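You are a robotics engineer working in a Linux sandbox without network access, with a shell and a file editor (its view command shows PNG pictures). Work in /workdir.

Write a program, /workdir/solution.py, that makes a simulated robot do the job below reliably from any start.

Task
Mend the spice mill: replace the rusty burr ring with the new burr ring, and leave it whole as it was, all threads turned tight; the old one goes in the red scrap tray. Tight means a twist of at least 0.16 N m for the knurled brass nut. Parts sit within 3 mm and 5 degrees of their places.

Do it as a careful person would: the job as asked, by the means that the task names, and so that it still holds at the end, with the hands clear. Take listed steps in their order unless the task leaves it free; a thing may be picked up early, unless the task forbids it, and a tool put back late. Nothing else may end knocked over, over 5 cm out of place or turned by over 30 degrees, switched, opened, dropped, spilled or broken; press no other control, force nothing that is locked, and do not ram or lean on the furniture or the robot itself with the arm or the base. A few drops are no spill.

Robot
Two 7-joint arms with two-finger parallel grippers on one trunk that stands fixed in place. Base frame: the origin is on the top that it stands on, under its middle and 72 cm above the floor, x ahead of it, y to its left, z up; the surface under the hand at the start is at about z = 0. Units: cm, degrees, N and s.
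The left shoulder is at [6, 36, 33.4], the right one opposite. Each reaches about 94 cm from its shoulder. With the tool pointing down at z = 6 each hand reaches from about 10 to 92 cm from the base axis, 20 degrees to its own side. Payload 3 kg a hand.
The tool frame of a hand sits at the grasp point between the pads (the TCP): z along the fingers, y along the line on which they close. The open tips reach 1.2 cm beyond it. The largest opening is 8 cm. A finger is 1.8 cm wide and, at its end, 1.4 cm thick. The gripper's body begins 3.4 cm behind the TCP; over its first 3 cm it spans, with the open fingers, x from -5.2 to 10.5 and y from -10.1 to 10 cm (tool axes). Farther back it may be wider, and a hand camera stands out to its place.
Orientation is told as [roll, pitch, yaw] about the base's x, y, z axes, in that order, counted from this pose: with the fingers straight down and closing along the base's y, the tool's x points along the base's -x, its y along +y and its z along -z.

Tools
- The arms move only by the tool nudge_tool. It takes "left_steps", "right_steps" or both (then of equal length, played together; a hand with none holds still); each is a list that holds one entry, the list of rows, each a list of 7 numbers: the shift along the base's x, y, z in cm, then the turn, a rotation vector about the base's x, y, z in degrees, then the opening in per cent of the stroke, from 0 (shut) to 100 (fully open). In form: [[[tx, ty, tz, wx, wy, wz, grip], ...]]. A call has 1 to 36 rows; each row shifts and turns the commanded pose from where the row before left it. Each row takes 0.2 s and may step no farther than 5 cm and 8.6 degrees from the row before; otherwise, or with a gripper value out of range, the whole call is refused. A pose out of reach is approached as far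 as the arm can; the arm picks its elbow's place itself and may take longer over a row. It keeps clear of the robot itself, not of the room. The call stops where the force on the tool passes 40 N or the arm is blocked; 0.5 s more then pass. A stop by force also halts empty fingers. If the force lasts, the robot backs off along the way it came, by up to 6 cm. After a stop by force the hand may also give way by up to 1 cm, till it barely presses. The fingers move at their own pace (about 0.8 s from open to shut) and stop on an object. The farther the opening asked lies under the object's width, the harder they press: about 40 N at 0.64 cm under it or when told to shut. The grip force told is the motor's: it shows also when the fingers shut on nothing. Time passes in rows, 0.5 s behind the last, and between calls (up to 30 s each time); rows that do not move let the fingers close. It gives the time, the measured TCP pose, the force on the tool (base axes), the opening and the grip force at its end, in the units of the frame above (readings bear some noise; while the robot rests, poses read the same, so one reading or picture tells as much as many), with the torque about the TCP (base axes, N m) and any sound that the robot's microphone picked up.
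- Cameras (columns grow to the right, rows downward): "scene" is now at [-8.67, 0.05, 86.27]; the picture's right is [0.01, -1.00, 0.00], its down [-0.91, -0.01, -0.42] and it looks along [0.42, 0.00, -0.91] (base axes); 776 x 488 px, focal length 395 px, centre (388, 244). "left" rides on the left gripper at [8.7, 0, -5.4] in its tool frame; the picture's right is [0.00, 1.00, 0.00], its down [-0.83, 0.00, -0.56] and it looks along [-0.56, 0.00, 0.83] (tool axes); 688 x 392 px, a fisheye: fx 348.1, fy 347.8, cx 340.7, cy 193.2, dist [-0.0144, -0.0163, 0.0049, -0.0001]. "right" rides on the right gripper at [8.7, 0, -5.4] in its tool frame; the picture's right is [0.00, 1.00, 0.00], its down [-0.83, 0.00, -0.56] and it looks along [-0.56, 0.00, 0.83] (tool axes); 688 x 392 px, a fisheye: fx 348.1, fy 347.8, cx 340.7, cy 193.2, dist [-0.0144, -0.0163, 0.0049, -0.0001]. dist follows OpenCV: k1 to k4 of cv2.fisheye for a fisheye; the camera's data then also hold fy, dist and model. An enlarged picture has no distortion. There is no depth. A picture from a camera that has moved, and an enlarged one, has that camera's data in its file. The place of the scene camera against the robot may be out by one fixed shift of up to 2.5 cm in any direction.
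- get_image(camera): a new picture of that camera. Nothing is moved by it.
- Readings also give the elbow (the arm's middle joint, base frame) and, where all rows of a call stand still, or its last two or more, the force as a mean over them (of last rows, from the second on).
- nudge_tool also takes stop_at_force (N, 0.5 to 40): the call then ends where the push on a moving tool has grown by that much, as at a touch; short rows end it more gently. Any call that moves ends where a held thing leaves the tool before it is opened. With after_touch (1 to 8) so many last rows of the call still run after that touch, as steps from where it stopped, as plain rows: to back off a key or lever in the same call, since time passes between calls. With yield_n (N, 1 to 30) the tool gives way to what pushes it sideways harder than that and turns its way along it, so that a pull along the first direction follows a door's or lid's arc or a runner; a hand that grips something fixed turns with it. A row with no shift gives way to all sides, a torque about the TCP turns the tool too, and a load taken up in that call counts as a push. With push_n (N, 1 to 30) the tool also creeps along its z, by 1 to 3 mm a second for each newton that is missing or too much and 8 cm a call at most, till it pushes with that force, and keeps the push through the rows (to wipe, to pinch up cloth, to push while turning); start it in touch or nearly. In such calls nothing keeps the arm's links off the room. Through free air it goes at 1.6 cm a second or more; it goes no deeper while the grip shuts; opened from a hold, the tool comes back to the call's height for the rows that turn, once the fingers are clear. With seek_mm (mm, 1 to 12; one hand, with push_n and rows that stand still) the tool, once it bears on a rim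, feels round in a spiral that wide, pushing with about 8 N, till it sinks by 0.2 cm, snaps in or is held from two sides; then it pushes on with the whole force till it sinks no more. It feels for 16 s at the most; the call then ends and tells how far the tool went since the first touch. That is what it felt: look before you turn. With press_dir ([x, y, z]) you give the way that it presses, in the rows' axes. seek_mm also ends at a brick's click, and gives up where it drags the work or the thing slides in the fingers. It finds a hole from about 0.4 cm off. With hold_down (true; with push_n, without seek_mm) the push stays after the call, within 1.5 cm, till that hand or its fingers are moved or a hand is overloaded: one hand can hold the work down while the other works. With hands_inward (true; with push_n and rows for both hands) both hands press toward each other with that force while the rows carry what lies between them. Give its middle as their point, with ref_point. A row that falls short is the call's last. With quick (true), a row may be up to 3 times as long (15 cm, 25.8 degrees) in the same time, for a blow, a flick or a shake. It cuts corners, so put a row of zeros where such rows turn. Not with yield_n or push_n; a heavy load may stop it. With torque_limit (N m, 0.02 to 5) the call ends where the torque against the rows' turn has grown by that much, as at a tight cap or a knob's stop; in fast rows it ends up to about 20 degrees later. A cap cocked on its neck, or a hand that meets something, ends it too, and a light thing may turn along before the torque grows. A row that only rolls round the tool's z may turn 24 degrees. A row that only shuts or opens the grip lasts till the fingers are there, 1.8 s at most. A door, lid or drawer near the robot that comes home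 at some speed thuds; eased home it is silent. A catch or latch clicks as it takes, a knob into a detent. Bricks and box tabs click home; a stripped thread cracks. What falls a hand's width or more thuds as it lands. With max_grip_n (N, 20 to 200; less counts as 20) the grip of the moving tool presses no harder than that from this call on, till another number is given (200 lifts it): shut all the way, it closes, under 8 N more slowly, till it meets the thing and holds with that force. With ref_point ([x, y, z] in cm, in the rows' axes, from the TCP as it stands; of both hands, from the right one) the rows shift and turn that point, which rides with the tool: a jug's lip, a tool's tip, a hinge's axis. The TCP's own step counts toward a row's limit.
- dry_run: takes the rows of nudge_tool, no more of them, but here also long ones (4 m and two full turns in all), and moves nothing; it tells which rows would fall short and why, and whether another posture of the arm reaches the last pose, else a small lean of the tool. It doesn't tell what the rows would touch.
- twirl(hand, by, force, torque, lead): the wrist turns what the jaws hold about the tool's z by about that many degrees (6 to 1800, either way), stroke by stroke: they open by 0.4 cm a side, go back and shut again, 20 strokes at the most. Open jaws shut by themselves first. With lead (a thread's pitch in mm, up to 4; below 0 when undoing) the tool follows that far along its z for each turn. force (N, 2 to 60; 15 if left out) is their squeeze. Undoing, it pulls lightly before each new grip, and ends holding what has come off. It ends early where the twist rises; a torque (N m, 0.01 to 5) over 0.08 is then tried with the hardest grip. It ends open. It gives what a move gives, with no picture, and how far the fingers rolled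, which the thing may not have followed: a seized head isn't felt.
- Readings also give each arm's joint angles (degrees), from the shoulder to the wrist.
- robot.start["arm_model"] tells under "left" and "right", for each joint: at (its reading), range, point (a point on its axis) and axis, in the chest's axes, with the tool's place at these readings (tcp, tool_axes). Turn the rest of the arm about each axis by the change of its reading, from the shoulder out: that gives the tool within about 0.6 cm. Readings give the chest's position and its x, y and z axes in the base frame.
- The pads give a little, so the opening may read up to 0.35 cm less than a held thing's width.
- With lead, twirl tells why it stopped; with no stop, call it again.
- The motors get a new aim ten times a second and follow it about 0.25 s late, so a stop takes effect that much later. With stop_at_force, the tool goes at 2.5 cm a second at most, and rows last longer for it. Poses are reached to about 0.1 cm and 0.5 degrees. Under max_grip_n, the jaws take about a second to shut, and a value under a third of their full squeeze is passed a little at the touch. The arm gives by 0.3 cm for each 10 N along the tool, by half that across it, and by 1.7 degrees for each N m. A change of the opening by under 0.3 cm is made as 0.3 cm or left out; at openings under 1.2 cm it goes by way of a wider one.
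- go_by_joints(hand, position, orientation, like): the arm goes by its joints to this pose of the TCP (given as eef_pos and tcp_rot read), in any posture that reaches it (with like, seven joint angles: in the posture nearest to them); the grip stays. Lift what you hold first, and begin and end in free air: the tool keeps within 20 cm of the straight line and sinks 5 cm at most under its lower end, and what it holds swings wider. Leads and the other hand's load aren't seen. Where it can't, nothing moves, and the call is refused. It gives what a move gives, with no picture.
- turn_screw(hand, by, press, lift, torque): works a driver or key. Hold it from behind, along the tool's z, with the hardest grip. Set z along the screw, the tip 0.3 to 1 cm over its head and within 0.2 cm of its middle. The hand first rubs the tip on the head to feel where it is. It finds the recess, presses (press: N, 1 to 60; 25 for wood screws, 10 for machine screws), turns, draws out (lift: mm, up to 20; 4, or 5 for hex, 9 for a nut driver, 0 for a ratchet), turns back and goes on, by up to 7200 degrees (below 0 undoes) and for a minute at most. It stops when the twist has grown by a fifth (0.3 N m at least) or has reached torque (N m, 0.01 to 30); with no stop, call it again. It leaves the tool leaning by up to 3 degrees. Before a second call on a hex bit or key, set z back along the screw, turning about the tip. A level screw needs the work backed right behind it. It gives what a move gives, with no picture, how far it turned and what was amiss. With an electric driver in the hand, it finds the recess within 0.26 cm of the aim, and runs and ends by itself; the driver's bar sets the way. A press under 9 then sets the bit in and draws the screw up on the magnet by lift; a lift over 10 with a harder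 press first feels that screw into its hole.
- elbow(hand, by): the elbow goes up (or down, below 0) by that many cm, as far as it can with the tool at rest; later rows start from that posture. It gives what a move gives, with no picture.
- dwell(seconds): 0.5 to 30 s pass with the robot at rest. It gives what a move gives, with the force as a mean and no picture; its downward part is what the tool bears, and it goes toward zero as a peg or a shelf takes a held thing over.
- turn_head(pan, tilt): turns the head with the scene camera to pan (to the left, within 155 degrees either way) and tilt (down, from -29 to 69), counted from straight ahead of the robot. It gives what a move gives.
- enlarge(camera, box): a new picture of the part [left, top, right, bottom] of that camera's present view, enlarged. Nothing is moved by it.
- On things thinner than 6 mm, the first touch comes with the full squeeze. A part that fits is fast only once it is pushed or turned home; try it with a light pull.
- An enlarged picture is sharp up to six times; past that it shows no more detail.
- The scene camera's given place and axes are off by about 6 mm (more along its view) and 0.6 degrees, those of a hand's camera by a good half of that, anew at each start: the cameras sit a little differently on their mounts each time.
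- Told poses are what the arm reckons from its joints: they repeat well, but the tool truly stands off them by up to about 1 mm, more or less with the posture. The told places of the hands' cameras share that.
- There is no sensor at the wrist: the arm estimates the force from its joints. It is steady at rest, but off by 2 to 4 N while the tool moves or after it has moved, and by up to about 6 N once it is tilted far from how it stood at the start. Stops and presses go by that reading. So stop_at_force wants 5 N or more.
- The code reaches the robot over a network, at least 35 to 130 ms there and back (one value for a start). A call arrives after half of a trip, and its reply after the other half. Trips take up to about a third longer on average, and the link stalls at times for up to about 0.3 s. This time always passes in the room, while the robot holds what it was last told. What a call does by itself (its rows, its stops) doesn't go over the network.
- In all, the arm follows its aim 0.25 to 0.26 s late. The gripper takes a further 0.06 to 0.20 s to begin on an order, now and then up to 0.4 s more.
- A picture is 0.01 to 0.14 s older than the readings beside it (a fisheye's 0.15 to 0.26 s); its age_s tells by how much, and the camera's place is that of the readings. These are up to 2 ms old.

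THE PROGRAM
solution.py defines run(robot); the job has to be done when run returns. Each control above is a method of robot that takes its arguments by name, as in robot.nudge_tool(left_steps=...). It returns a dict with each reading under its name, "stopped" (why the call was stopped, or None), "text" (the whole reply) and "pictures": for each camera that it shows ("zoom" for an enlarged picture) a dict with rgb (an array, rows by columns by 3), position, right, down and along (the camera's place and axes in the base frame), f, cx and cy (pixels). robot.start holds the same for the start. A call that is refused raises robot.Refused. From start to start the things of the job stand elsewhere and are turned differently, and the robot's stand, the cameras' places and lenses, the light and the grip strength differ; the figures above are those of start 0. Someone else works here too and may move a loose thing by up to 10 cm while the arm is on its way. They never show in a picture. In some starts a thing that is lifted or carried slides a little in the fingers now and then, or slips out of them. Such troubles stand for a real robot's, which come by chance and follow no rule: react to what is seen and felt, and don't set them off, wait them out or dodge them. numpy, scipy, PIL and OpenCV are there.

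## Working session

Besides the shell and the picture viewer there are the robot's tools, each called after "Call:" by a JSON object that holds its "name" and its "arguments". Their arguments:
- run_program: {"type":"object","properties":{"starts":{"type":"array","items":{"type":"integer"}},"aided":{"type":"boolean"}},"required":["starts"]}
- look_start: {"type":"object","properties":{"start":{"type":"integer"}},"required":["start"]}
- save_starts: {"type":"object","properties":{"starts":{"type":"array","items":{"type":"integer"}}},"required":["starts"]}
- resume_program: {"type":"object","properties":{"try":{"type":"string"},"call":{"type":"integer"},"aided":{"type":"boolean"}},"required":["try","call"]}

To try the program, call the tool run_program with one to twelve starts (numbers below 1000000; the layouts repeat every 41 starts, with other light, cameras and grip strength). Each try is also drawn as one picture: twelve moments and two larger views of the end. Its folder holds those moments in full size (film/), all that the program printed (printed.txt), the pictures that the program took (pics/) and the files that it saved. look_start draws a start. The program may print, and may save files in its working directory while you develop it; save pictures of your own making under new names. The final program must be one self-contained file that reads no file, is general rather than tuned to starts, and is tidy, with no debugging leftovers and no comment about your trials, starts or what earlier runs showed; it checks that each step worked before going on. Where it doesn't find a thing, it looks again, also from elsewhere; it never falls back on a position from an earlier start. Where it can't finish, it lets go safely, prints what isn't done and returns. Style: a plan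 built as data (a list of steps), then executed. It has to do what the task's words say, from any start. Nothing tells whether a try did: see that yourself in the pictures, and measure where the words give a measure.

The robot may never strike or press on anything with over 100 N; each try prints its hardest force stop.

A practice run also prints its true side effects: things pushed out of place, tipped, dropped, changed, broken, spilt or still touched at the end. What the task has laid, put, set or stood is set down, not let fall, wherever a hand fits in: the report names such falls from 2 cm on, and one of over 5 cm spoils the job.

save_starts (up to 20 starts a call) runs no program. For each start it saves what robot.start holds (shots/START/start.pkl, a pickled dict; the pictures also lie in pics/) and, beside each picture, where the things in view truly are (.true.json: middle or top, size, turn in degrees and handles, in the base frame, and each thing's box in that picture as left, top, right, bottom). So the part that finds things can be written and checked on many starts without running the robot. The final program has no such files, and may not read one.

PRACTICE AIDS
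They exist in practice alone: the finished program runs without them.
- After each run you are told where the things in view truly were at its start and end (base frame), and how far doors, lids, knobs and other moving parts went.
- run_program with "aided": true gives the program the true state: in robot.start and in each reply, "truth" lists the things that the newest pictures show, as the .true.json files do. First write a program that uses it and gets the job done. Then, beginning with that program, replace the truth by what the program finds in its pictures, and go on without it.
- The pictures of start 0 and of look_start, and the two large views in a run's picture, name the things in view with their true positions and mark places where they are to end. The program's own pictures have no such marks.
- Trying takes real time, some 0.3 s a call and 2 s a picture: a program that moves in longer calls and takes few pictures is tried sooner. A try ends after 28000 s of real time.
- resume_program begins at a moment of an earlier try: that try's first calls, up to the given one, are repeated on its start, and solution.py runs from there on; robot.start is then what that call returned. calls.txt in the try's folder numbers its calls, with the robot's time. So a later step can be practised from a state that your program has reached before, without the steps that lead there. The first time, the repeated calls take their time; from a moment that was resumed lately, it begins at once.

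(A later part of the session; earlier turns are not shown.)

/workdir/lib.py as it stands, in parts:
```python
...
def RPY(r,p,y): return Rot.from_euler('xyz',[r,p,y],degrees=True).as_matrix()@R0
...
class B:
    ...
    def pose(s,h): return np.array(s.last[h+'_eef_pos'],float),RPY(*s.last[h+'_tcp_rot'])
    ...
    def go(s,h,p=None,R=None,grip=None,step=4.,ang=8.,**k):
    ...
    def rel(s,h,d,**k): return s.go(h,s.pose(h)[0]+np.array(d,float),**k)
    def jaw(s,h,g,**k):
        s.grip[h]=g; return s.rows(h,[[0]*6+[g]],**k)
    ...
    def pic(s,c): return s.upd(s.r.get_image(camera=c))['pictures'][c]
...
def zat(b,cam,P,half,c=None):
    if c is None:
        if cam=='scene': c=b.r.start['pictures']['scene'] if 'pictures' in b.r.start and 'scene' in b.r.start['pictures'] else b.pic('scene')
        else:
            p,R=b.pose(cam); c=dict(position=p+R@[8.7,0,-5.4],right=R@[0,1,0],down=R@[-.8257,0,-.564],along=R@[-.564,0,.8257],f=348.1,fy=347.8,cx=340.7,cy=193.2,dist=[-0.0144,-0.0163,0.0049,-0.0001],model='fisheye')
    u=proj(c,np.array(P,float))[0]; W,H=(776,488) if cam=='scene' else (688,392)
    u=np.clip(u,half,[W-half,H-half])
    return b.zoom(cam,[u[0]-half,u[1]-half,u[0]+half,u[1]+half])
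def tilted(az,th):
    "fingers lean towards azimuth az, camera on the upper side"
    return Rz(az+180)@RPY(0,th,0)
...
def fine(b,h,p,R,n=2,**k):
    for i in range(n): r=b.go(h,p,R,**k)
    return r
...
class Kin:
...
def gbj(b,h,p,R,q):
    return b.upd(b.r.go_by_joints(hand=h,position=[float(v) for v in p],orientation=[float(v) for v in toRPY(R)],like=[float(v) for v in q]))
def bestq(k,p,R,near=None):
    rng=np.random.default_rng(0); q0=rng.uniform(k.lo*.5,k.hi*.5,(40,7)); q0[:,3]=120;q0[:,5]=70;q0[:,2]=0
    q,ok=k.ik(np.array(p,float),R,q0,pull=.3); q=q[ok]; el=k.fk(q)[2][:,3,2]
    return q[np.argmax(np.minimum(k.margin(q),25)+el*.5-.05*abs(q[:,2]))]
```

```bash
cd /workdir && cat mont.py rect.py tri.py t2.py; ls runs pics; cat shots/0/pics/000_scene.true.json
```

```text
import sys,glob
from PIL import Image, ImageDraw
out,cols,w=sys.argv[1],int(sys.argv[2]),int(sys.argv[3])
fs=[f for a in sys.argv[4:] for f in sorted(glob.glob(a))]
ims=[Image.open(f).convert('RGB') for f in fs]
ims=[i.resize((w,int(i.height*w/i.width)),Image.LANCZOS) for i in ims]
rows=[ims[i:i+cols] for i in range(0,len(ims),cols)]
W=Image.new('RGB',(w*cols,sum(max(i.height for i in r) for r in rows))); y=0;k=0
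for r in rows:
    for j,i in enumerate(r):
        ImageDraw.Draw(i).text((3,3),fs[k].split('/')[1][:14]+' '+fs[k].split('/')[-1][:-4],fill=(255,255,0)); W.paste(i,(j*w,y)); k+=1
    y+=max(i.height for i in r)
W.save('pics/'+out+'.png')
from lib import *
from tri import cam
import cv2,sys
def rect(f,c0,z,half,n=700,yaw=0):
    c=cam(f.replace('.png','.json')); im=cv2.imread(f)
    a=(np.arange(n)-n/2)*2*half/n; X,Y=np.meshgrid(a,-a); P=np.stack([X,Y,0*X],-1).reshape(-1,3)@Rz(yaw).T+[c0[0],c0[1],z]
    u=proj(c,P).astype(np.float32).reshape(n,n,2); o=cv2.remap(im,u[...,0],u[...,1],cv2.INTER_CUBIC)
    return o
def side(f,c0,z,half,n=700):
    c=cam(f.replace('.png','.json')); im=cv2.imread(f)
    d=np.array([*c0,0])-c['position']; d[2]=0; d/=np.linalg.norm(d); e=np.cross(d,[0,0,1])
    a=(np.arange(n)-n/2)*2*half/n; X,Y=np.meshgrid(a,-a); P=X.reshape(-1,1)*e+Y.reshape(-1,1)*[0,0,1]+[*c0,z]
    u=proj(c,P).astype(np.float32).reshape(n,n,2); return cv2.remap(im,u[...,0],u[...,1],cv2.INTER_CUBIC)
if __name__=='__main__':
    d='runs/010_start0/pics/'
    g=lambda o,k=.7:(255*(o/255.)**k).astype(np.uint8)
    A=np.hstack([g(rect(d+'102_zoom.png',(24,16),9.8,3.5,yaw=-153),.5),g(side(d+'098_zoom.png',(24,16),10.5,3.5))])
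    Bq=np.hstack([side(d+'068_zoom.png',(24,16),16,1.75),rect(d+'076_zoom.png',(38.1,-4),1.4,1.75,yaw=-154)])
    cv2.imwrite('pics/a.png',np.vstack([A,Bq]))
from lib import *
import json
def cam(f): return {k:np.array(v) if isinstance(v,list) else v for k,v in json.load(open(f)).items()}
def ray(c,u,v): 
    d=c['right']*(u-c['cx'])/c['f']+c['down']*(v-c['cy'])/c['f']+c['along']; return c['position'],d/np.linalg.norm(d)
if __name__=='__main__':
    c1=cam('runs/006_start0/pics/011_zoom.json');c2=cam('runs/006_start0/pics/017_zoom.json')
    P1,R1=np.array([24.03,16.02,21.04]),RPY(-.1,-.1,24.9);P2,R2=np.array([24.03,15.95,20.94]),RPY(0,0,70.5)
    k=688/600
    def t(a,b):
        A=np.zeros((3,3));y=np.zeros(3)
        for c,P,R,u in((c1,P1,R1,a),(c2,P2,R2,b)):
            o,d=ray(c,u[0]*k,u[1]*k);o=R.T@(o-P);d=R.T@d;M=np.eye(3)-np.outer(d,d);A+=M;y+=M@o
        return np.linalg.solve(A,y).round(2)
    print(t((396,427),(244,456)),t((464,403),(343,456)),t((396,580),(244,572)),t((332,405),(252,433)))
    c=cam('runs/006_start0/pics/008_zoom.json'); print(c)
    # heights on the mill axis / silhouettes
    def side(c,u,v):
        o,d=ray(c,u*k,v*k); n=np.array([24,16,0])-o; n[2]=0; n/=np.linalg.norm(n); s=((np.array([24,16,0])-o)@n)/(d@n); p=o+s*d; return np.round([np.cross(n,p-[24,16,0])[2],p[2]],2)
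    print([side(c,*u) for u in [(146,90),(447,105),(145,120),(183,150),(408,150),(181,325),(411,325)]])
    c=cam('runs/006_start0/pics/009_zoom.json')
    print([side(c,u[0]-600,u[1]) for u in [(617,80),(1161,95),(650,97),(1127,103),(838,100),(942,100),(769,152),(1008,156),(769,283),(1008,288),(806,300),(970,300),(757,320),(1018,324),(757,418),(1018,422),(835,463),(942,464),(769,172),(769,208)]])
from lib import *
import cv2,json
def top(c,z=0,res=3.):
    X,Y=np.meshgrid(np.arange(110,-40,-1/res),np.arange(100,-110,-1/res),indexing='ij'); P=np.stack([X,Y,0*X+z],-1).reshape(-1,3)
    u=proj(c,P).astype(np.float32); u[(P-c['position'])@c['along']<1]=-9; u=u.reshape(*X.shape,2); return cv2.remap(c['rgb'],u[...,0],u[...,1],cv2.INTER_LINEAR)
rows=[]
for s in (0,4,19):
    d=pickle.load(open(f'runs/014_start{s}/survey.pkl','rb')); row=[]
    T={t['name']:t for t in json.load(open(f'shots/{s}/pics/000_scene.true.json'))['things']}
    for c in d['pics'].values():
        o=top(c); px=lambda p:(int((100-p[1])*3),int((110-p[0])*3))
        L=T['leaflet']; R=Rz(L['yaw'])[:2,:2]; pts=[np.array(L['centre'][:2])+R@[a*21,b*9.65] for a,b in((1,1),(1,-1),(-1,-1),(-1,1))]
        cv2.polylines(o,[np.array([px(p) for p in pts])],True,(0,0,255)); cv2.circle(o,px(T['green spice mill']['centre']),18,(255,0,255)); cv2.circle(o,px((0,0)),2,(255,0,0),-1)
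        hsv=cv2.cvtColor(top(c),cv2.COLOR_RGB2HSV); m=((hsv[...,0]>10)&(hsv[...,0]<28)&(hsv[...,1]>95)).astype(np.uint8); m=cv2.morphologyEx(m,cv2.MORPH_OPEN,np.ones((7,7)))
        r=cv2.minAreaRect(cv2.findNonZero(m)); print(s,np.round([110-r[0][1]/3,100-r[0][0]/3],1),np.round(np.array(r[1])/3,1),round(r[2],1))
        row.append(o)
    rows.append(np.hstack(row))
cv2.imwrite('pics/a.png',np.vstack(rows)[...,::-1])
from rect import side
cv2.imwrite('pics/b.png',side('runs/011_start0/pics/135_left.png',(0,0),20,25,500))
from tri import cam
print(cam('runs/011_start0/pics/135_left.json')['position'])
pics:
a.png
b.png
m0.png
m12.png
m24.png
m36.png

runs:
002_start1
004_start0
005_start0
006_start0
007_start0
008_start0
009_start0
010_start0
011_start0
012_start0
013_start1
013_start19
013_start2
013_start22
013_start33
013_start4
013_start5
013_start9
014_start0
014_start19
014_start2
014_start25
014_start4
014_start5
{"time_s": 0.0, "things": [{"name": "green spice mill", "centre": [24.0, 16.0, 8.6], "size": [12.0, 12.0, 17.3], "yaw": -154.0, "tilt": 0, "foot_top_z": [0.0, 17.3], "box": [292, 241, 344, 294]}, {"name": "new burr ring", "centre": [28.0, -19.2, 1.1], "size": [4.2, 4.9, 2.2], "yaw": -64.0, "tilt": 0, "foot_top_z": [0.0, 2.3], "box": [458, 244, 478, 265]}, {"name": "brass hopper", "centre": [24.0, 16.0, 11.7], "size": [5.8, 5.8, 5.3], "yaw": -154.0, "tilt": 0, "foot_top_z": [9.0, 14.3], "box": [293, 233, 325, 268]}, {"name": "steel crank", "centre": [20.7, 14.4, 16.7], "size": [10.0, 2.6, 3.8], "yaw": -154.0, "tilt": 0, "foot_top_z": [14.8, 18.6], "box": [300, 240, 325, 281]}, {"name": "knurled brass nut", "centre": [24.0, 16.0, 17.1], "size": [2.8, 2.8, 1.9], "yaw": -154.0, "tilt": 0, "foot_top_z": [16.2, 18.1], "box": [296, 232, 312, 247]}, {"name": "rusty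 burr ring", "centre": [24.0, 16.0, 10.1], "size": [4.2, 4.9, 2.2], "yaw": -154.0, "tilt": 0, "foot_top_z": [9.0, 11.3], "box": [302, 245, 317, 257]}, {"name": "scrap", "top": [38.1, -31.4, 0.4], "size": [10.4, 12.4], "yaw": -90.0}, {"name": "leaflet", "centre": [61.2, 9.8, 13.3], "size": [42.0, 19.3, 26.5], "yaw": -105.0, "tilt": 0, "foot_top_z": [0.0, 26.5], "box": [260, 30, 443, 189]}]}
```

```bash
cd /workdir && ls runs/010_start0/pics runs/011_start0/pics | tr '\n' ' '; python mont.py a 4 400 runs/010_start0/pics/052*.png runs/010_start0/pics/057*.png runs/010_start0/pics/060*.png runs/010_start0/pics/065*.png runs/010_start0/pics/069*.png runs/010_start0/pics/076*.png runs/010_start0/pics/080*.png runs/010_start0/pics/089*.png runs/010_start0/pics/096*.png runs/010_start0/pics/102*.png runs/011_start0/pics/116*.png runs/011_start0/pics/121*.png runs/011_start0/pics/122*.png runs/011_start0/pics/124*.png runs/011_start0/pics/125*.png runs/011_start0/pics/132*.png
```

```text
runs/010_start0/pics: 047_right.json 047_right.png 052_zoom.json 052_zoom.png 057_zoom.json 057_zoom.png 060_zoom.json 060_zoom.png 064_zoom.json 064_zoom.png 065_zoom.json 065_zoom.png 068_zoom.json 068_zoom.png 069_zoom.json 069_zoom.png 076_zoom.json 076_zoom.png 080_zoom.json 080_zoom.png 084_zoom.json 084_zoom.png 085_right.json 085_right.png 087_zoom.json 087_zoom.png 089_right.json 089_right.png 096_zoom.json 096_zoom.png 098_zoom.json 098_zoom.png 101_right.json 101_right.png 102_zoom.json 102_zoom.png  runs/011_start0/pics: 103_zoom.json 103_zoom.png 108_right.json 108_right.png 109_zoom.json 109_zoom.png 111_right.json 111_right.png 112_zoom.json 112_zoom.png 114_zoom.json 114_zoom.png 116_zoom.json 116_zoom.png 117_zoom.json 117_zoom.png 119_zoom.json 119_zoom.png 121_right.json 121_right.png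 122_zoom.json 122_zoom.png 124_zoom.json 124_zoom.png 125_zoom.json 125_zoom.png 132_zoom.json 132_zoom.png 135_left.json 135_left.png 
```

View /workdir/pics/a.png

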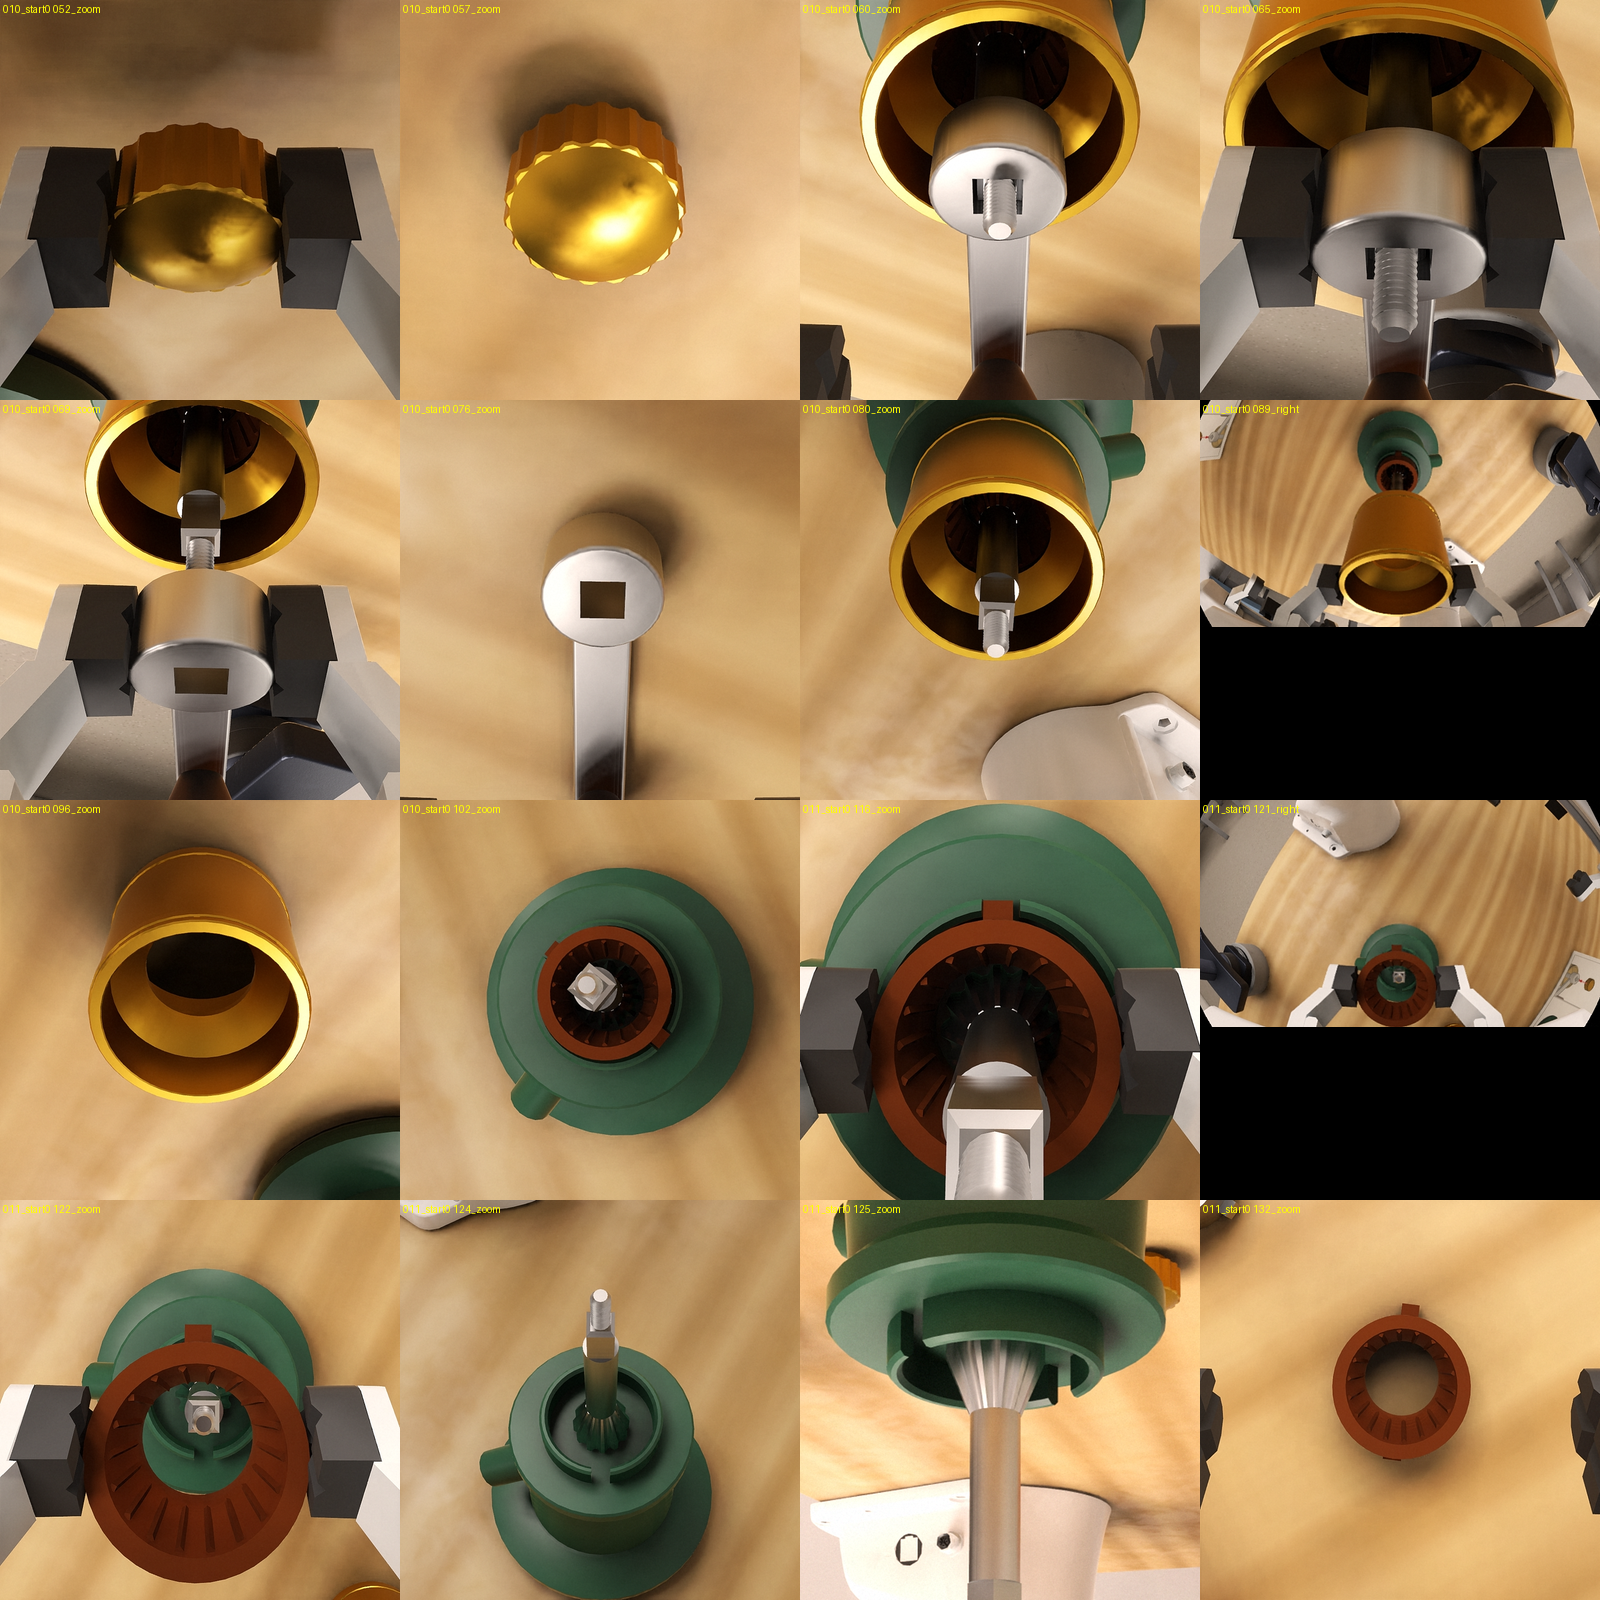

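```bash
cd /workdir && ls runs/011_start0; tail -5 runs/011_start0/calls.txt | cut -c1-300; tail -20 runs/011_start0/printed.txt | cut -c1-400; cat runs/011_start0/*.txt | grep -i -E "nut|hopper" | tail -5 | cut -c1-600
```

```text
calls.txt
film
film.png
pics
printed.txt
solution.py
113 287.4 s nudge_tool
114 287.5 s enlarge
115 288.7 s nudge_tool
116 290.3 s nudge_tool
117 290.4 s get_image
 t 266.6 right [26.0, 12.09, 28.03] [-0.2, 45.0, -63.2] F [0.9, -2.5, 0.4] M [-0.01, 0.12, 0.19] gap 8.0 0.0 q [56.4, -6.4, 4.5, 140.7, 69.1, 39.5, 70.3] stop None []
 t 268.1 right [26.34, 11.43, 13.94] [-0.2, 45.0, -63.1] F [0.5, -1.7, -0.5] M [0.07, -0.18, 0.29] gap 6.01 0.0 q [61.8, 12.1, -0.6, 138.6, 90.1, 36.0, 43.8] stop None []
 t 270.0 right [24.07, 15.99, 13.57] [0.4, 44.8, -62.8] F [0.5, -1.8, 0.1] M [-0.16, -0.13, 0.31] gap 6.01 0.2 q [64.5, 16.3, 2.5, 133.1, 93.0, 32.0, 45.7] stop None []
    ["right joints allow a turn about the tool's z of: [70.0, -250.0]", 'stops so far: 1, the hardest at 40 N']
 t 272.0 right [23.98, 15.9, 11.43] [0.0, 45.5, -63.0] F [-0.3, -0.7, -0.4] M [-0.07, -0.07, 0.26] gap 6.01 0.1 q [63.9, 19.4, 2.9, 132.2, 96.5, 32.7, 41.4] stop None []
 t 273.8 right [24.02, 15.98, 11.57] [0.2, 45.3, -63.0] F [2.1, -2.4, 2.0] M [0.12, -0.03, 0.14] gap 4.13 40.2 q [64.0, 19.3, 2.9, 132.1, 96.2, 32.4, 41.8] stop None []
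   truth [('green spi', [24.0, 16.0, 8.6], -153.0, 0, [0.0, 17.3]), ('rusty bur', [24.0, 16.0, 10.1], -154.0, 0, [9.0, 11.3])]
    ["right joints allow a turn about the tool's z of: [70.0, -250.0]", 'stops so far: 1, the hardest at 40 N']
 t 276.2 right [23.94, 15.98, 14.45] [0.1, 45.2, -63.0] F [0.0, -2.5, -2.0] M [0.08, -0.14, 0.1] gap 4.13 39.8 q [63.9, 15.1, 3.1, 133.6, 92.0, 32.2, 47.0] stop None []
   truth [('green spi', [24.0, 16.0, 8.6], -153.0, 0, [0.0, 17.3]), ('rusty bur', [23.9, 16.0, 13.0], -154.0, 0, [11.9, 14.1])]
   truth [('green spi', [24.0, 16.0, 8.6], -153.0, 0, [0.0, 17.3]), ('rusty bur', [23.9, 16.0, 20.0], -153.0, 0, [18.9, 21.1])]
[ 15.8  -0.9   1.3 139.   31.9  78.2  29.9]
    ['stops so far: 1, the hardest at 40 N']
 t 281.9 right [38.06, -15.99, 21.98] [0.0, 45.0, -29.8] F [-0.3, -0.9, -1.8] M [-0.01, -0.03, -0.01] gap 4.13 39.3 q [36.2, -0.7, -19.1, 138.8, 31.7, 78.2, 30.0] stop None []
 t 283.5 right [37.95, -16.0, 3.95] [0.4, 45.0, -29.9] F [0.2, -1.4, -0.4] M [-0.15, -0.24, -0.02] gap 4.11 38.8 q [33.7, 25.9, -13.7, 136.4, 45.3, 61.6, 11.9] stop None []
    ["right joints allow a turn about the tool's z of: [110.0, -230.0]", 'stops so far: 1, the hardest at 40 N', "stopped in row 7 (right hand): the force on the tool changed by as much as was asked; the commanded pose now lies on the row's line, as far along as the tool got"]
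 t 285.4 right [38.0, -15.94, 2.7] [0.3, 45.0, -30.0] F [1.2, -0.4, 0.1] M [-0.22, -0.14, 0.11] gap 4.1 38.6 q [33.4, 28.0, -13.0, 135.5, 46.2, 60.7, 11.0] stop stopped in row 7 (right hand): the force on the tool changed by as much as was asked; the commanded pose now lies on the row's line, as far along as the tool got []
   truth [('rusty bur', [38.0, -15.9, 1.1], -127.0, 0, [0.0, 2.3])]
   truth [('rusty bur', [38.0, -15.9, 1.1], -127.0, 0, [0.0, 2.3])]
 t 290.3 left [21.74, 26.87, 30.41] [0.2, -46.3, -113.9] F [-0.8, 0.3, 2.1] M [0.28, -0.15, 0.14] gap 8.0 0.1 q [-16.0, -62.5, 1.9, 173.8, 36.3, 100.2, -133.2] stop None []
```

```bash
cd /workdir && sed -n '/^def run/,$p' runs/010_start0/solution.py; sed -n '/^def run/,$p' runs/011_start0/solution.py; grep truth runs/010_start0/printed.txt | cut -c1-300 | tail -12; sed -n '100,117p' runs/011_start0/calls.txt
```

```text
def run(robot):
    b=B(robot); M=np.array([24.,16,0]); b.grip['right']=0; h='right'
    b.rel(h,[0,0,3],max_grip_n=60); b.show(h)
    b.go(h,[24,10,25],RPY(0,0,180)); b.go(h,[24,0,22],RPY(0,0,120)); b.go(h,[24,0,3],RPY(0,0,120)); b.show(h); zat(b,h,b.pose(h)[0],90)
    extra(b.rel(h,[0,0,-2.5],step=.3,stop_at_force=6)); b.show(h); tr(b,'nut')
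    b.jaw(h,55); b.rel(h,[0,0,6]); zat(b,h,[24,0,1],70); tr(b,'nut')
    b.go(h,[24,0,23]); b.go(h,[24,16,21],RPY(0,0,207)); b.show(h); zat(b,h,[24,16,16],90)
    fine(b,h,[24,16,15.9],RPY(0,0,207)); b.show(h); b.jaw(h,0); b.show(h); zat(b,'left',[24,16,17],70); zat(b,h,[24,16,16],90); tr(b,'crank')
    extra(b.rel(h,[0,0,3],step=.4,stop_at_force=12)); b.show(h);zat(b,'left',[24,16,17],70); zat(b,h,[24,16,17.5],110); tr(b,'crank','mill')
    b.rel(h,[0,0,3]); b.go(h,[38,-4,22]); b.go(h,[38,-4,3]); extra(b.rel(h,[0,0,-2.5],step=.3,stop_at_force=6)); b.show(h); tr(b,'crank')
    b.jaw(h,55); b.rel(h,[0,0,7]); zat(b,h,[38,-4,1],90); tr(b,'crank')
    b.go(h,[38,-4,23],grip=100); b.go(h,[24,16,22],RPY(0,0,120)); zat(b,h,[24,16,15],110)
    fine(b,h,[24,16,14.3],RPY(0,0,120)); b.show(h); b.jaw(h,0); b.show(h); zat(b,'left',[24,16,15],100); b.pic(h)
    extra(b.rel(h,[0,0,3],step=.4,stop_at_force=15)); b.show(h);zat(b,'left',[24,16,13],100); tr(b,'hopper','mill','rusty')
    b.rel(h,[0,0,7]); b.pic(h); b.go(h,[38,8,24]); b.go(h,[38,8,7]); extra(b.rel(h,[0,0,-2.5],step=.3,stop_at_force=6)); b.show(h); tr(b,'hopper')
    b.jaw(h,100); b.rel(h,[0,0,7]); zat(b,h,[38,8,4],110); tr(b,'hopper')
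    b.go(h,[38,8,25]); zat(b,'left',[24,16,11],70)
    R=tilted(75,45); b.go(h,[24,12,25],RPY(0,0,190)); b.go(h,[23,12,24],R); b.show(h); b.pic(h); zat(b,h,[24,16,11],90)
def run(robot):
    b=B(robot); M=np.array([24.,16,0]); h='right'
    k=Kin(pickle.load(open('/workdir/shots/0/start.pkl','rb')),h) if 'arm_model' not in robot.start else Kin(robot.start,h)
    b.rel(h,[0,-8,8]); R=tilted(117,45); p=np.array([26,12,28.]); q=bestq(k,p,R); print(q.round(1))
    extra(gbj(b,h,p,R,q)); b.show(h)
    b.go(h,[26.3,11.5,14],R,grip=75); b.show(h); b.pic(h); zat(b,h,[24,16,11],110)
    b.go(h,[24,16,13.5],R); b.show(h); b.pic(h); zat(b,'left',[24,16,13],100)
    extra(b.go(h,[24,16,11.5],R,step=.4,stop_at_force=6)); b.show(h); zat(b,'left',[24,16,12],80)
    b.jaw(h,0); b.show(h); zat(b,h,[24,16,11],100); zat(b,'left',[24,16,12],80); tr(b,'rusty','mill')
    extra(b.rel(h,[0,0,3],step=.4,stop_at_force=15)); b.show(h); zat(b,'left',[24,16,12],80); tr(b,'rusty','mill')
    b.rel(h,[0,0,7]); b.pic(h); zat(b,h,b.pose(h)[0],110);  tr(b,'rusty','mill')
    b.go(h,[30,4,22],R); zat(b,h,[24,16,10],100); zat(b,'left',[24,16,11],60)
    p=np.array([38,-16,22.]); R=tilted(150,45); q=bestq(k,p,R); print(q.round(1)); extra(gbj(b,h,p,R,q)); b.show(h)
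    b.go(h,[38,-16,4],R); b.show(h); extra(b.rel(h,[0,0,-2.5],step=.3,stop_at_force=6)); b.show(h); tr(b,'rusty')
    b.jaw(h,80); b.rel(h,[0,0,8]); tr(b,'rusty'); zat(b,h,[38,-16,2],100)
    R=Rz(-90)@RPY(0,-50,0); b.go('left',[28,30,32]); b.go('left',[12,22,28],Rz(-120)@RPY(0,-40,0)); b.show('left'); b.pic('left')
   truth [('knurled b', [23.9, 0.1, 1.0], 142.0, 1, [0.0, 1.9])]
   truth [('knurled b', [24.0, 0.1, 1.0], 143.0, 0, [0.0, 1.9])]
   truth [('steel cra', [20.6, 14.3, 16.4], -154.0, 5, [14.1, 18.8])]
   truth [('green spi', [24.0, 16.0, 8.6], -153.0, 0, [0.0, 17.3]), ('steel cra', [20.6, 14.2, 19.3], -154.0, 5, [17.0, 21.7])]
   truth [('steel cra', [34.7, -5.6, 2.0], -154.0, 1, [0.0, 4.1])]
   truth [('steel cra', [34.8, -5.6, 1.9], -154.0, 0, [0.0, 3.8])]
   truth [('green spi', [24.0, 16.0, 8.6], -153.0, 0, [0.0, 17.3]), ('brass hop', [24.0, 16.1, 14.8], -153.0, 0, [12.1, 17.4]), ('rusty bur', [24.0, 16.0, 10.1], -153.0, 0, [9.0, 11.3])]
   truth [('brass hop', [38.1, 8.0, 2.7], -153.0, 0, [0.0, 5.3])]
   truth [('brass hop', [38.1, 7.9, 2.7], -153.0, 0, [0.0, 5.3])]
100 274.0 s enlarge
101 276.2 s nudge_tool
102 276.3 s enlarge
103 277.3 s nudge_tool
104 277.4 s get_image
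105 277.5 s enlarge
106 278.9 s nudge_tool
107 279.0 s enlarge
108 279.1 s enlarge
109 281.9 s go_by_joints
110 283.5 s nudge_tool
111 285.4 s nudge_tool
112 286.4 s nudge_tool
113 287.4 s nudge_tool
114 287.5 s enlarge
115 288.7 s nudge_tool
116 290.3 s nudge_tool
117 290.4 s get_image
```

```bash
cd /workdir && cat > body.py <<'EOF'
def run(robot):
    b=B(robot); M=np.array([24.,16,0]); h='right'
    k=Kin(pickle.load(open('/workdir/shots/0/start.pkl','rb')),h)
    def sh(tag,*n):
        r=b.last; print(tag,'t',r['time'],r[h+'_eef_pos'],r[h+'_tcp_rot'],'F',r[h+'_contact_force'],'M',r[h+'_moment'],'gap',r[h+'_finger_gap'],(r['stopped'] or '')[:60],[l for l in r['text'].split('\n') if 'sound' in l or 'hear' in l],
          [(t['name'][:9],t.get('centre'),t['yaw'],t.get('tilt')) for t in b.truth if any(x in t['name'] for x in n)])
    R=tilted(143,45); b.grip[h]=75
    b.go(h,[38,-15.9,4],R); fine(b,h,[38,-15.9,2.5],R); b.jaw(h,0); zat(b,h,b.pose(h)[0],110); sh('ring held','rusty')
    b.rel(h,[0,0,20]); zat(b,h,b.pose(h)[0],110); sh('lifted','rusty')
    R=tilted(117,45); p=np.array([24,16,23.]); gbj(b,h,p,R,bestq(k,p,R)); zat(b,h,b.pose(h)[0],110); sh('over mill','rusty','mill')
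    b.go(h,[24,16,13.],R); zat(b,h,b.pose(h)[0],110); sh('low','rusty','mill')
    for dx,dy,da in ((0,0,0),(.15,0,0),(0,0,4),(0,.25,0),(0,0,9),(0,0,0)):
        R=tilted(117+da,45); fine(b,h,[24+dx,16+dy,12.9],R)
        b.rel(h,[0,0,-1.7],step=.25,stop_at_force=7); zat(b,h,b.pose(h)[0],110); sh(f'ring in {dx,dy,da}','rusty','mill')
        if (dx,dy,da)==(0,0,0) and b.last['time']>320: break
        b.go(h,[24+dx,16+dy,12.9],R)
    b.jaw(h,75); b.rel(h,[0,0,0.5]); b.go(h,[26.5,11,16]); b.go(h,[26.5,11,26]); b.pic(h); sh('released','rusty','mill')
    R=RPY(0,0,120); p=np.array([38.1,7.9,14]); b.grip[h]=100; b.jaw(h,100); gbj(b,h,p+[0,0,8],R,bestq(k,p,R)); fine(b,h,[38.1,7.9,5.3],R); b.jaw(h,0); b.rel(h,[0,0,19]); b.go(h,[24,16,24],R); b.go(h,[24,16,16],R)
    for i,(dx,dy) in enumerate(((.15,0),(0,.3),(0,0))):
        fine(b,h,[24+dx,16+dy,15.7],R); b.rel(h,[0,0,-1.7],step=.25,stop_at_force=7); zat(b,h,b.pose(h)[0],130); sh(f'hopper on {dx,dy}','hopper','mill')
        if i<2: b.go(h,[24+dx,16+dy,15.7],R)
    b.jaw(h,100); b.rel(h,[0,0,9]); b.pic(h); sh('released','hopper','mill')
    R=RPY(0,0,206); b.go(h,[38.1,-4,23],R,grip=55); b.go(h,[38.1,-4,7],R); zat(b,h,[38.1,-4,1.4],70); fine(b,h,[38.1,-4,1.1],R); b.jaw(h,0); b.rel(h,[0,0,19]); zat(b,h,b.pose(h)[0],90); sh('crank held','crank')
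    b.go(h,[24,16,20],R)
    for i,(dx,dy,da) in enumerate(((0,0,0),(.1,0,0),(0,.2,0),(0,0,4),(0,0,9),(0,0,0))):
        R=RPY(0,0,207+da); fine(b,h,[24+dx,16+dy,17.7],R); b.rel(h,[0,0,-2.1],step=.25,stop_at_force=7); zat(b,h,b.pose(h)[0],90); sh(f'crank on {dx,dy,da}','crank','mill')
        if i<5: b.go(h,[24+dx,16+dy,17.7],R)
    b.jaw(h,55); b.rel(h,[0,0,7]); b.pic(h); sh('released','crank','mill')
    R=RPY(0,0,120); b.go(h,[24,0.1,23],R); fine(b,h,[24,0.1,1.4],R); b.jaw(h,0); b.rel(h,[0,0,20]); b.go(h,[24,16,21.4],R); zat(b,h,b.pose(h)[0],90); sh('nut held','nut')
    fine(b,h,[24,16,19],R); b.rel(h,[0,0,-1.5],step=.2,stop_at_force=6); zat(b,h,b.pose(h)[0],90); sh('nut touch','nut','mill','crank')
EOF
cat lib.py body.py > solution.py
```

```text
(no output)
```

Call:
{"name": "resume_program", "arguments": {"try": "011_start0", "call": 114, "aided": true}}

```text
start 0: the program ran to its end; ended at 405 s after 122 calls; force stops 7, the hardest at 54 N; side effects: sm nut is still touched; picture: runs/015_start0/film.png
truly, at the start (base frame, cm): green spice mill middle [24.0, 16.0, 8.6], turned -154.0 degrees; new burr ring middle [28.0, -19.2, 1.1], turned -64.0 degrees; brass hopper middle [24.0, 16.0, 11.7], turned -154.0 degrees; steel crank middle [20.7, 14.4, 16.7], turned -154.0 degrees; knurled brass nut middle [24.0, 16.0, 17.1], turned -154.0 degrees; rusty burr ring middle [24.0, 16.0, 10.1], turned -154.0 degrees; scrap top [38.1, -31.4, 0.4], turned -90.0 degrees; leaflet middle [61.2, 9.8, 13.3], turned -105.0 degrees
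truly, at the end (base frame, cm): green spice mill middle [24.0, 16.0, 8.6], turned -154.0 degrees; new burr ring middle [28.0, -19.2, 1.1], turned -64.0 degrees; brass hopper middle [24.0, 16.0, 11.7], turned -157.0 degrees; steel crank middle [34.9, -5.5, 1.9], turned -153.0 degrees; knurled brass nut middle [24.0, 16.0, 17.7], turned 142.0 degrees; rusty burr ring middle [24.0, 16.0, 10.1], turned -154.0 degrees; scrap top [38.1, -31.4, 0.4], turned -90.0 degrees; leaflet middle [61.2, 9.8, 13.3], turned -105.0 degrees
 16.0, 11.7], -157.0, 0)]
crank held t 362.8 [38.12, -4.09, 20.19] [0.1, 0.2, -153.8] F [0.6, 0.2, 0.2] M [-0.06, 0.14, -0.06] gap 0.0  [] [('steel cra', [34.9, -5.5, 1.9], -153.0, 0)]
crank on (0, 0, 0) t 368.6 [23.99, 16.08, 18.5] [-0.2, 0.0, -153.0] F [0.1, -0.2, 1.1] M [-0.19, 0.18, 0.08] gap 0.0 stopped in row 2 (right hand): the force on the tool changed [] [('green spi', [24.0, 16.0, 8.6], -154.0, 0), ('steel cra', [34.9, -5.5, 1.9], -153.0, 0)]
crank on (0.1, 0, 0) t 372.3 [24.01, 16.11, 18.5] [-0.2, 0.3, -152.9] F [-0.1, -0.6, 3.0] M [-0.09, 0.04, 0.06] gap 0.01 stopped in row 3 (right hand): the force on the tool changed [] [('green spi', [24.0, 16.0, 8.6], -154.0, 0), ('steel cra', [34.9, -5.5, 1.9], -153.0, 0)]
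crank on (0, 0.2, 0) t 376.0 [23.99, 16.21, 18.5] [0.0, 0.3, -153.3] F [0.4, 0.2, 1.4] M [-0.07, 0.25, 0.05] gap 0.0 stopped in row 3 (right hand): the force on the tool changed [] [('green spi', [24.0, 16.0, 8.6], -154.0, 0), ('steel cra', [34.9, -5.5, 1.9], -153.0, 0)]
crank on (0, 0, 4) t 379.9 [23.92, 16.18, 18.5] [-0.5, 0.5, -149.0] F [-0.2, -0.4, 2.2] M [-0.2, 0.31, -0.02] gap 0.01 stopped in row 3 (right hand): the force on the tool changed [] [('green spi', [24.0, 16.0, 8.6], -154.0, 0), ('steel cra', [34.9, -5.5, 1.9], -153.0, 0)]
crank on (0, 0, 9) t 383.7 [23.94, 16.21, 18.5] [0.0, 0.0, -143.9] F [-0.2, -0.1, 0.1] M [-0.09, 0.11, -0.04] gap 0.0 stopped in row 3 (right hand): the force on the tool changed [] [('green spi', [24.0, 16.0, 8.6], -154.0, 0), ('steel cra', [34.9, -5.5, 1.9], -153.0, 0)]
crank on (0, 0, 0) t 387.8 [24.03, 16.23, 18.51] [-0.4, 0.4, -153.0] F [-1.1, -0.7, 1.2] M [0.08, -0.02, -0.09] gap 0.0 stopped in row 3 (right hand): the force on the tool changed [] [('green spi', [24.0, 16.0, 8.6], -154.0, 0), ('steel cra', [34.9, -5.5, 1.9], -153.0, 0)]
released t 390.8 [24.05, 16.32, 25.41] [-0.4, 0.3, -153.0] F [0.9, -0.7, 0.3] M [0.02, 0.14, -0.12] gap 4.41  [] [('green spi', [24.0, 16.0, 8.6], -154.0, 0), ('steel cra', [34.9, -5.5, 1.9], -153.0, 0)]
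nut held t 401.1 [23.96, 16.09, 21.45] [-0.2, -0.1, 120.2] F [0.3, -0.1, -1.5] M [0.08, 0.18, -0.08] gap 2.54  [] [('knurled b', [24.0, 16.1, 20.9], 143.0, 0)]
nut touch t 404.4 [24.06, 16.07, 18.33] [0.1, 0.3, 119.6] F [0.2, 1.6, -0.2] M [-0.09, 0.24, -0.03] gap 2.54 stopped in row 5 (right hand): the force on the tool changed [] [('green spi', [24.0, 16.0, 8.6], -154.0, 0), ('steel cra', [34.9, -5.5, 1.9], -153.0, 0), ('knurled b', [24.0, 16.0, 17.7], 142.0, 0)]
```

```bash
cd /workdir && cut -c1-330 runs/015_start0/printed.txt | head -22; ls runs/015_start0/pics/*.png | tr '\n' ' '; sed -n '170,200p' runs/015_start0/calls.txt | tr '\n' ';'
```

```text
ring held t 292.5 [37.95, -15.85, 2.52] [0.1, 45.0, -36.8] F [0.6, -1.5, -0.3] M [-0.12, -0.21, 0.12] gap 4.11  [] [('rusty bur', [38.1, -16.0, 1.1], -121.0, 0)]
lifted t 294.2 [37.91, -15.85, 22.53] [0.0, 44.9, -36.9] F [0.4, -2.0, -2.0] M [0.01, -0.14, 0.01] gap 4.11  [] [('rusty bur', [38.1, -16.0, 21.1], -121.0, 0)]
over mill t 296.3 [24.0, 16.04, 22.96] [0.1, 45.1, -62.9] F [0.9, -2.7, -1.6] M [0.12, -0.11, 0.2] gap 4.11  [] [('green spi', [24.0, 16.0, 8.6], -154.0, 0), ('rusty bur', [24.1, 15.8, 21.6], -147.0, 0)]
low t 297.7 [23.99, 15.96, 12.99] [-0.1, 44.9, -63.1] F [0.7, -1.5, -0.5] M [-0.02, -0.09, 0.2] gap 4.11  [] [('green spi', [24.0, 16.0, 8.6], -154.0, 0), ('rusty bur', [24.1, 15.8, 11.6], -147.0, 0)]
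ring in (0, 0, 0) t 301.0 [24.04, 16.12, 12.41] [-0.1, 44.8, -63.2] F [0.6, -3.6, -0.2] M [0.18, -0.12, 0.25] gap 4.11 stopped in row 5 (right hand): the force on the tool changed [] [('green spi', [24.0, 16.0, 8.6], -154.0, 0), ('rusty bur', [24.1, 15.9, 11.0], -147.0, 1)]
ring in (0.15, 0, 0) t 305.0 [24.13, 16.06, 12.47] [-0.1, 45.1, -63.2] F [-1.0, -1.5, 0.1] M [0.08, 0.12, 0.09] gap 4.11 stopped in row 5 (right hand): the force on the tool changed [] [('green spi', [24.0, 16.0, 8.6], -154.0, 0), ('rusty bur', [24.2, 15.9, 11.1], -147.0, 1)]
ring in (0, 0, 4) t 309.0 [23.93, 16.11, 12.41] [0.2, 45.0, -58.9] F [0.3, -2.4, -0.4] M [-0.08, -0.07, 0.19] gap 4.11 stopped in row 5 (right hand): the force on the tool changed [] [('green spi', [24.0, 16.0, 8.6], -154.0, 0), ('rusty bur', [24.0, 15.9, 11.0], -142.0, 0)]
ring in (0, 0.25, 0) t 312.9 [24.09, 16.24, 12.42] [0.1, 45.0, -62.7] F [0.3, -2.2, 0.8] M [-0.23, -0.24, 0.43] gap 4.11 stopped in row 4 (right hand): the force on the tool changed [] [('green spi', [24.0, 16.0, 8.6], -154.0, 0), ('rusty bur', [24.2, 16.0, 11.0], -146.0, 1)]
ring in (0, 0, 9) t 317.1 [23.94, 16.09, 12.41] [0.1, 45.0, -54.1] F [0.7, -3.1, 0.9] M [-0.02, -0.18, 0.22] gap 4.11 stopped in row 5 (right hand): the force on the tool changed [] [('green spi', [24.0, 16.0, 8.6], -154.0, 0), ('rusty bur', [24.0, 15.9, 11.0], -137.0, 0)]
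ring in (0, 0, 0) t 321.3 [24.07, 16.12, 12.4] [0.0, 45.2, -62.7] F [0.3, -2.2, -0.2] M [-0.08, -0.16, 0.32] gap 4.11 stopped in row 5 (right hand): the force on the tool changed [] [('green spi', [24.0, 16.0, 8.6], -154.0, 0), ('rusty bur', [24.1, 15.9, 11.0], -146.0, 1)]
released t 325.6 [26.46, 10.95, 26.02] [-0.1, 45.1, -62.9] F [0.1, -2.4, 0.0] M [-0.13, -0.03, 0.11] gap 6.01  [] [('green spi', [24.0, 16.0, 8.6], -154.0, 0), ('rusty bur', [24.1, 15.9, 11.0], -146.0, 1)]
hopper on (0.15, 0) t 342.5 [24.1, 15.99, 14.97] [0.0, 0.2, 119.8] F [-0.5, 0.1, 0.7] M [-0.09, -0.04, 0.08] gap 5.73 stopped in row 5 (right hand): the force on the tool changed [] [('green spi', [24.0, 16.0, 8.6], -154.0, 0), ('brass hop', [24.1, 16.0, 12.4], -157.0, 1)]
hopper on (0, 0.3) t 346.6 [24.02, 16.26, 15.03] [0.2, -0.5, 120.3] F [0.4, 0.5, 0.8] M [-0.36, 0.13, 0.13] gap 5.72 stopped in row 5 (right hand): the force on the tool changed [] [('green spi', [24.0, 16.0, 8.6], -154.0, 0), ('brass hop', [24.0, 16.3, 12.5], -156.0, 1)]
hopper on (0, 0) t 351.2 [24.01, 16.04, 14.27] [-0.2, -0.3, 120.2] F [0.6, -1.6, 3.4] M [0.03, 0.18, 0.02] gap 5.72  [] [('green spi', [24.0, 16.0, 8.6], -154.0, 0), ('brass hop', [24.0, 16.1, 11.7], -157.0, 1)]
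released t 353.9 [23.99, 15.94, 23.0] [0.0, 0.0, 120.2] F [0.9, -0.4, -1.2] M [-0.05, 0.08, -0.19] gap 8.0  [] [('green spi', [24.0, 16.0, 8.6], -154.0, 0), ('brass hop', [24.0, 16.0, 11.7], -157.0, 0)]
crank held t 362.8 [38.12, -4.09, 20.19] [0.1, 0.2, -153.8] F [0.6, 0.2, 0.2] M [-0.06, 0.14, -0.06] gap 0.0  [] [('steel cra', [34.9, -5.5, 1.9], -153.0, 0)]
crank on (0, 0, 0) t 368.6 [23.99, 16.08, 18.5] [-0.2, 0.0, -153.0] F [0.1, -0.2, 1.1] M [-0.19, 0.18, 0.08] gap 0.0 stopped in row 2 (right hand): the force on the tool changed [] [('green spi', [24.0, 16.0, 8.6], -154.0, 0), ('steel cra', [34.9, -5.5, 1.9], -153.0, 0)]
crank on (0.1, 0, 0) t 372.3 [24.01, 16.11, 18.5] [-0.2, 0.3, -152.9] F [-0.1, -0.6, 3.0] M [-0.09, 0.04, 0.06] gap 0.01 stopped in row 3 (right hand): the force on the tool changed [] [('green spi', [24.0, 16.0, 8.6], -154.0, 0), ('steel cra', [34.9, -5.5, 1.9], -153.0, 0)]
crank on (0, 0.2, 0) t 376.0 [23.99, 16.21, 18.5] [0.0, 0.3, -153.3] F [0.4, 0.2, 1.4] M [-0.07, 0.25, 0.05] gap 0.0 stopped in row 3 (right hand): the force on the tool changed [] [('green spi', [24.0, 16.0, 8.6], -154.0, 0), ('steel cra', [34.9, -5.5, 1.9], -153.0, 0)]
crank on (0, 0, 4) t 379.9 [23.92, 16.18, 18.5] [-0.5, 0.5, -149.0] F [-0.2, -0.4, 2.2] M [-0.2, 0.31, -0.02] gap 0.01 stopped in row 3 (right hand): the force on the tool changed [] [('green spi', [24.0, 16.0, 8.6], -154.0, 0), ('steel cra', [34.9, -5.5, 1.9], -153.0, 0)]
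crank on (0, 0, 9) t 383.7 [23.94, 16.21, 18.5] [0.0, 0.0, -143.9] F [-0.2, -0.1, 0.1] M [-0.09, 0.11, -0.04] gap 0.0 stopped in row 3 (right hand): the force on the tool changed [] [('green spi', [24.0, 16.0, 8.6], -154.0, 0), ('steel cra', [34.9, -5.5, 1.9], -153.0, 0)]
crank on (0, 0, 0) t 387.8 [24.03, 16.23, 18.51] [-0.4, 0.4, -153.0] F [-1.1, -0.7, 1.2] M [0.08, -0.02, -0.09] gap 0.0 stopped in row 3 (right hand): the force on the tool changed [] [('green spi', [24.0, 16.0, 8.6], -154.0, 0), ('steel cra', [34.9, -5.5, 1.9], -153.0, 0)]
runs/015_start0/pics/134_zoom.png runs/015_start0/pics/139_zoom.png runs/015_start0/pics/141_zoom.png runs/015_start0/pics/143_zoom.png runs/015_start0/pics/145_zoom.png runs/015_start0/pics/149_zoom.png runs/015_start0/pics/155_zoom.png runs/015_start0/pics/160_zoom.png runs/015_start0/pics/165_zoom.png runs/015_start0/pics/170_zoom.png runs/015_start0/pics/176_zoom.png runs/015_start0/pics/181_right.png runs/015_start0/pics/194_zoom.png runs/015_start0/pics/199_zoom.png runs/015_start0/pics/204_zoom.png runs/015_start0/pics/207_right.png runs/015_start0/pics/211_zoom.png runs/015_start0/pics/216_zoom.png runs/015_start0/pics/221_zoom.png runs/015_start0/pics/226_zoom.png runs/015_start0/pics/232_zoom.png runs/015_start0/pics/237_zoom.png runs/015_start0/pics/242_zoom.png runs/015_start0/pics/247_zoom.png runs/015_start0/pics/250_right.png runs/015_start0/pics/258_zoom.png runs/015_start0/pics/262_zoom.png 170 342.5 s nudge_tool;171 342.6 s enlarge;172 343.4 s nudge_tool;173 344.2 s nudge_tool;174 344.9 s nudge_tool;175 346.6 s nudge_tool;176 346.6 s enlarge;177 347.5 s nudge_tool;178 348.2 s nudge_tool;179 349.2 s nudge_tool;180 351.2 s nudge_tool;181 351.3 s enlarge;182 352.8 s nudge_tool;183 353.9 s nudge_tool;184 354.0 s get_image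;185 356.8 s nudge_tool;186 358.2 s nudge_tool;187 358.3 s enlarge;188 359.5 s nudge_tool;189 360.3 s nudge_tool;190 361.2 s nudge_tool;191 362.8 s nudge_tool;192 362.9 s enlarge;193 365.7 s nudge_tool;194 366.7 s nudge_tool;195 367.5 s nudge_tool;196 368.6 s nudge_tool;197 368.7 s enlarge;198 369.5 s nudge_tool;199 370.3 s nudge_tool;200 371.1 s nudge_tool;
```

```bash
cd /workdir && P=runs/015_start0/pics; python mont.py a 4 400 $P/134*.png $P/139*.png $P/143*.png $P/145*.png $P/149*.png $P/181*.png $P/194*.png $P/204*.png $P/207*.png $P/211*.png $P/216*.png $P/262*.png
```

```text
(no output)
```

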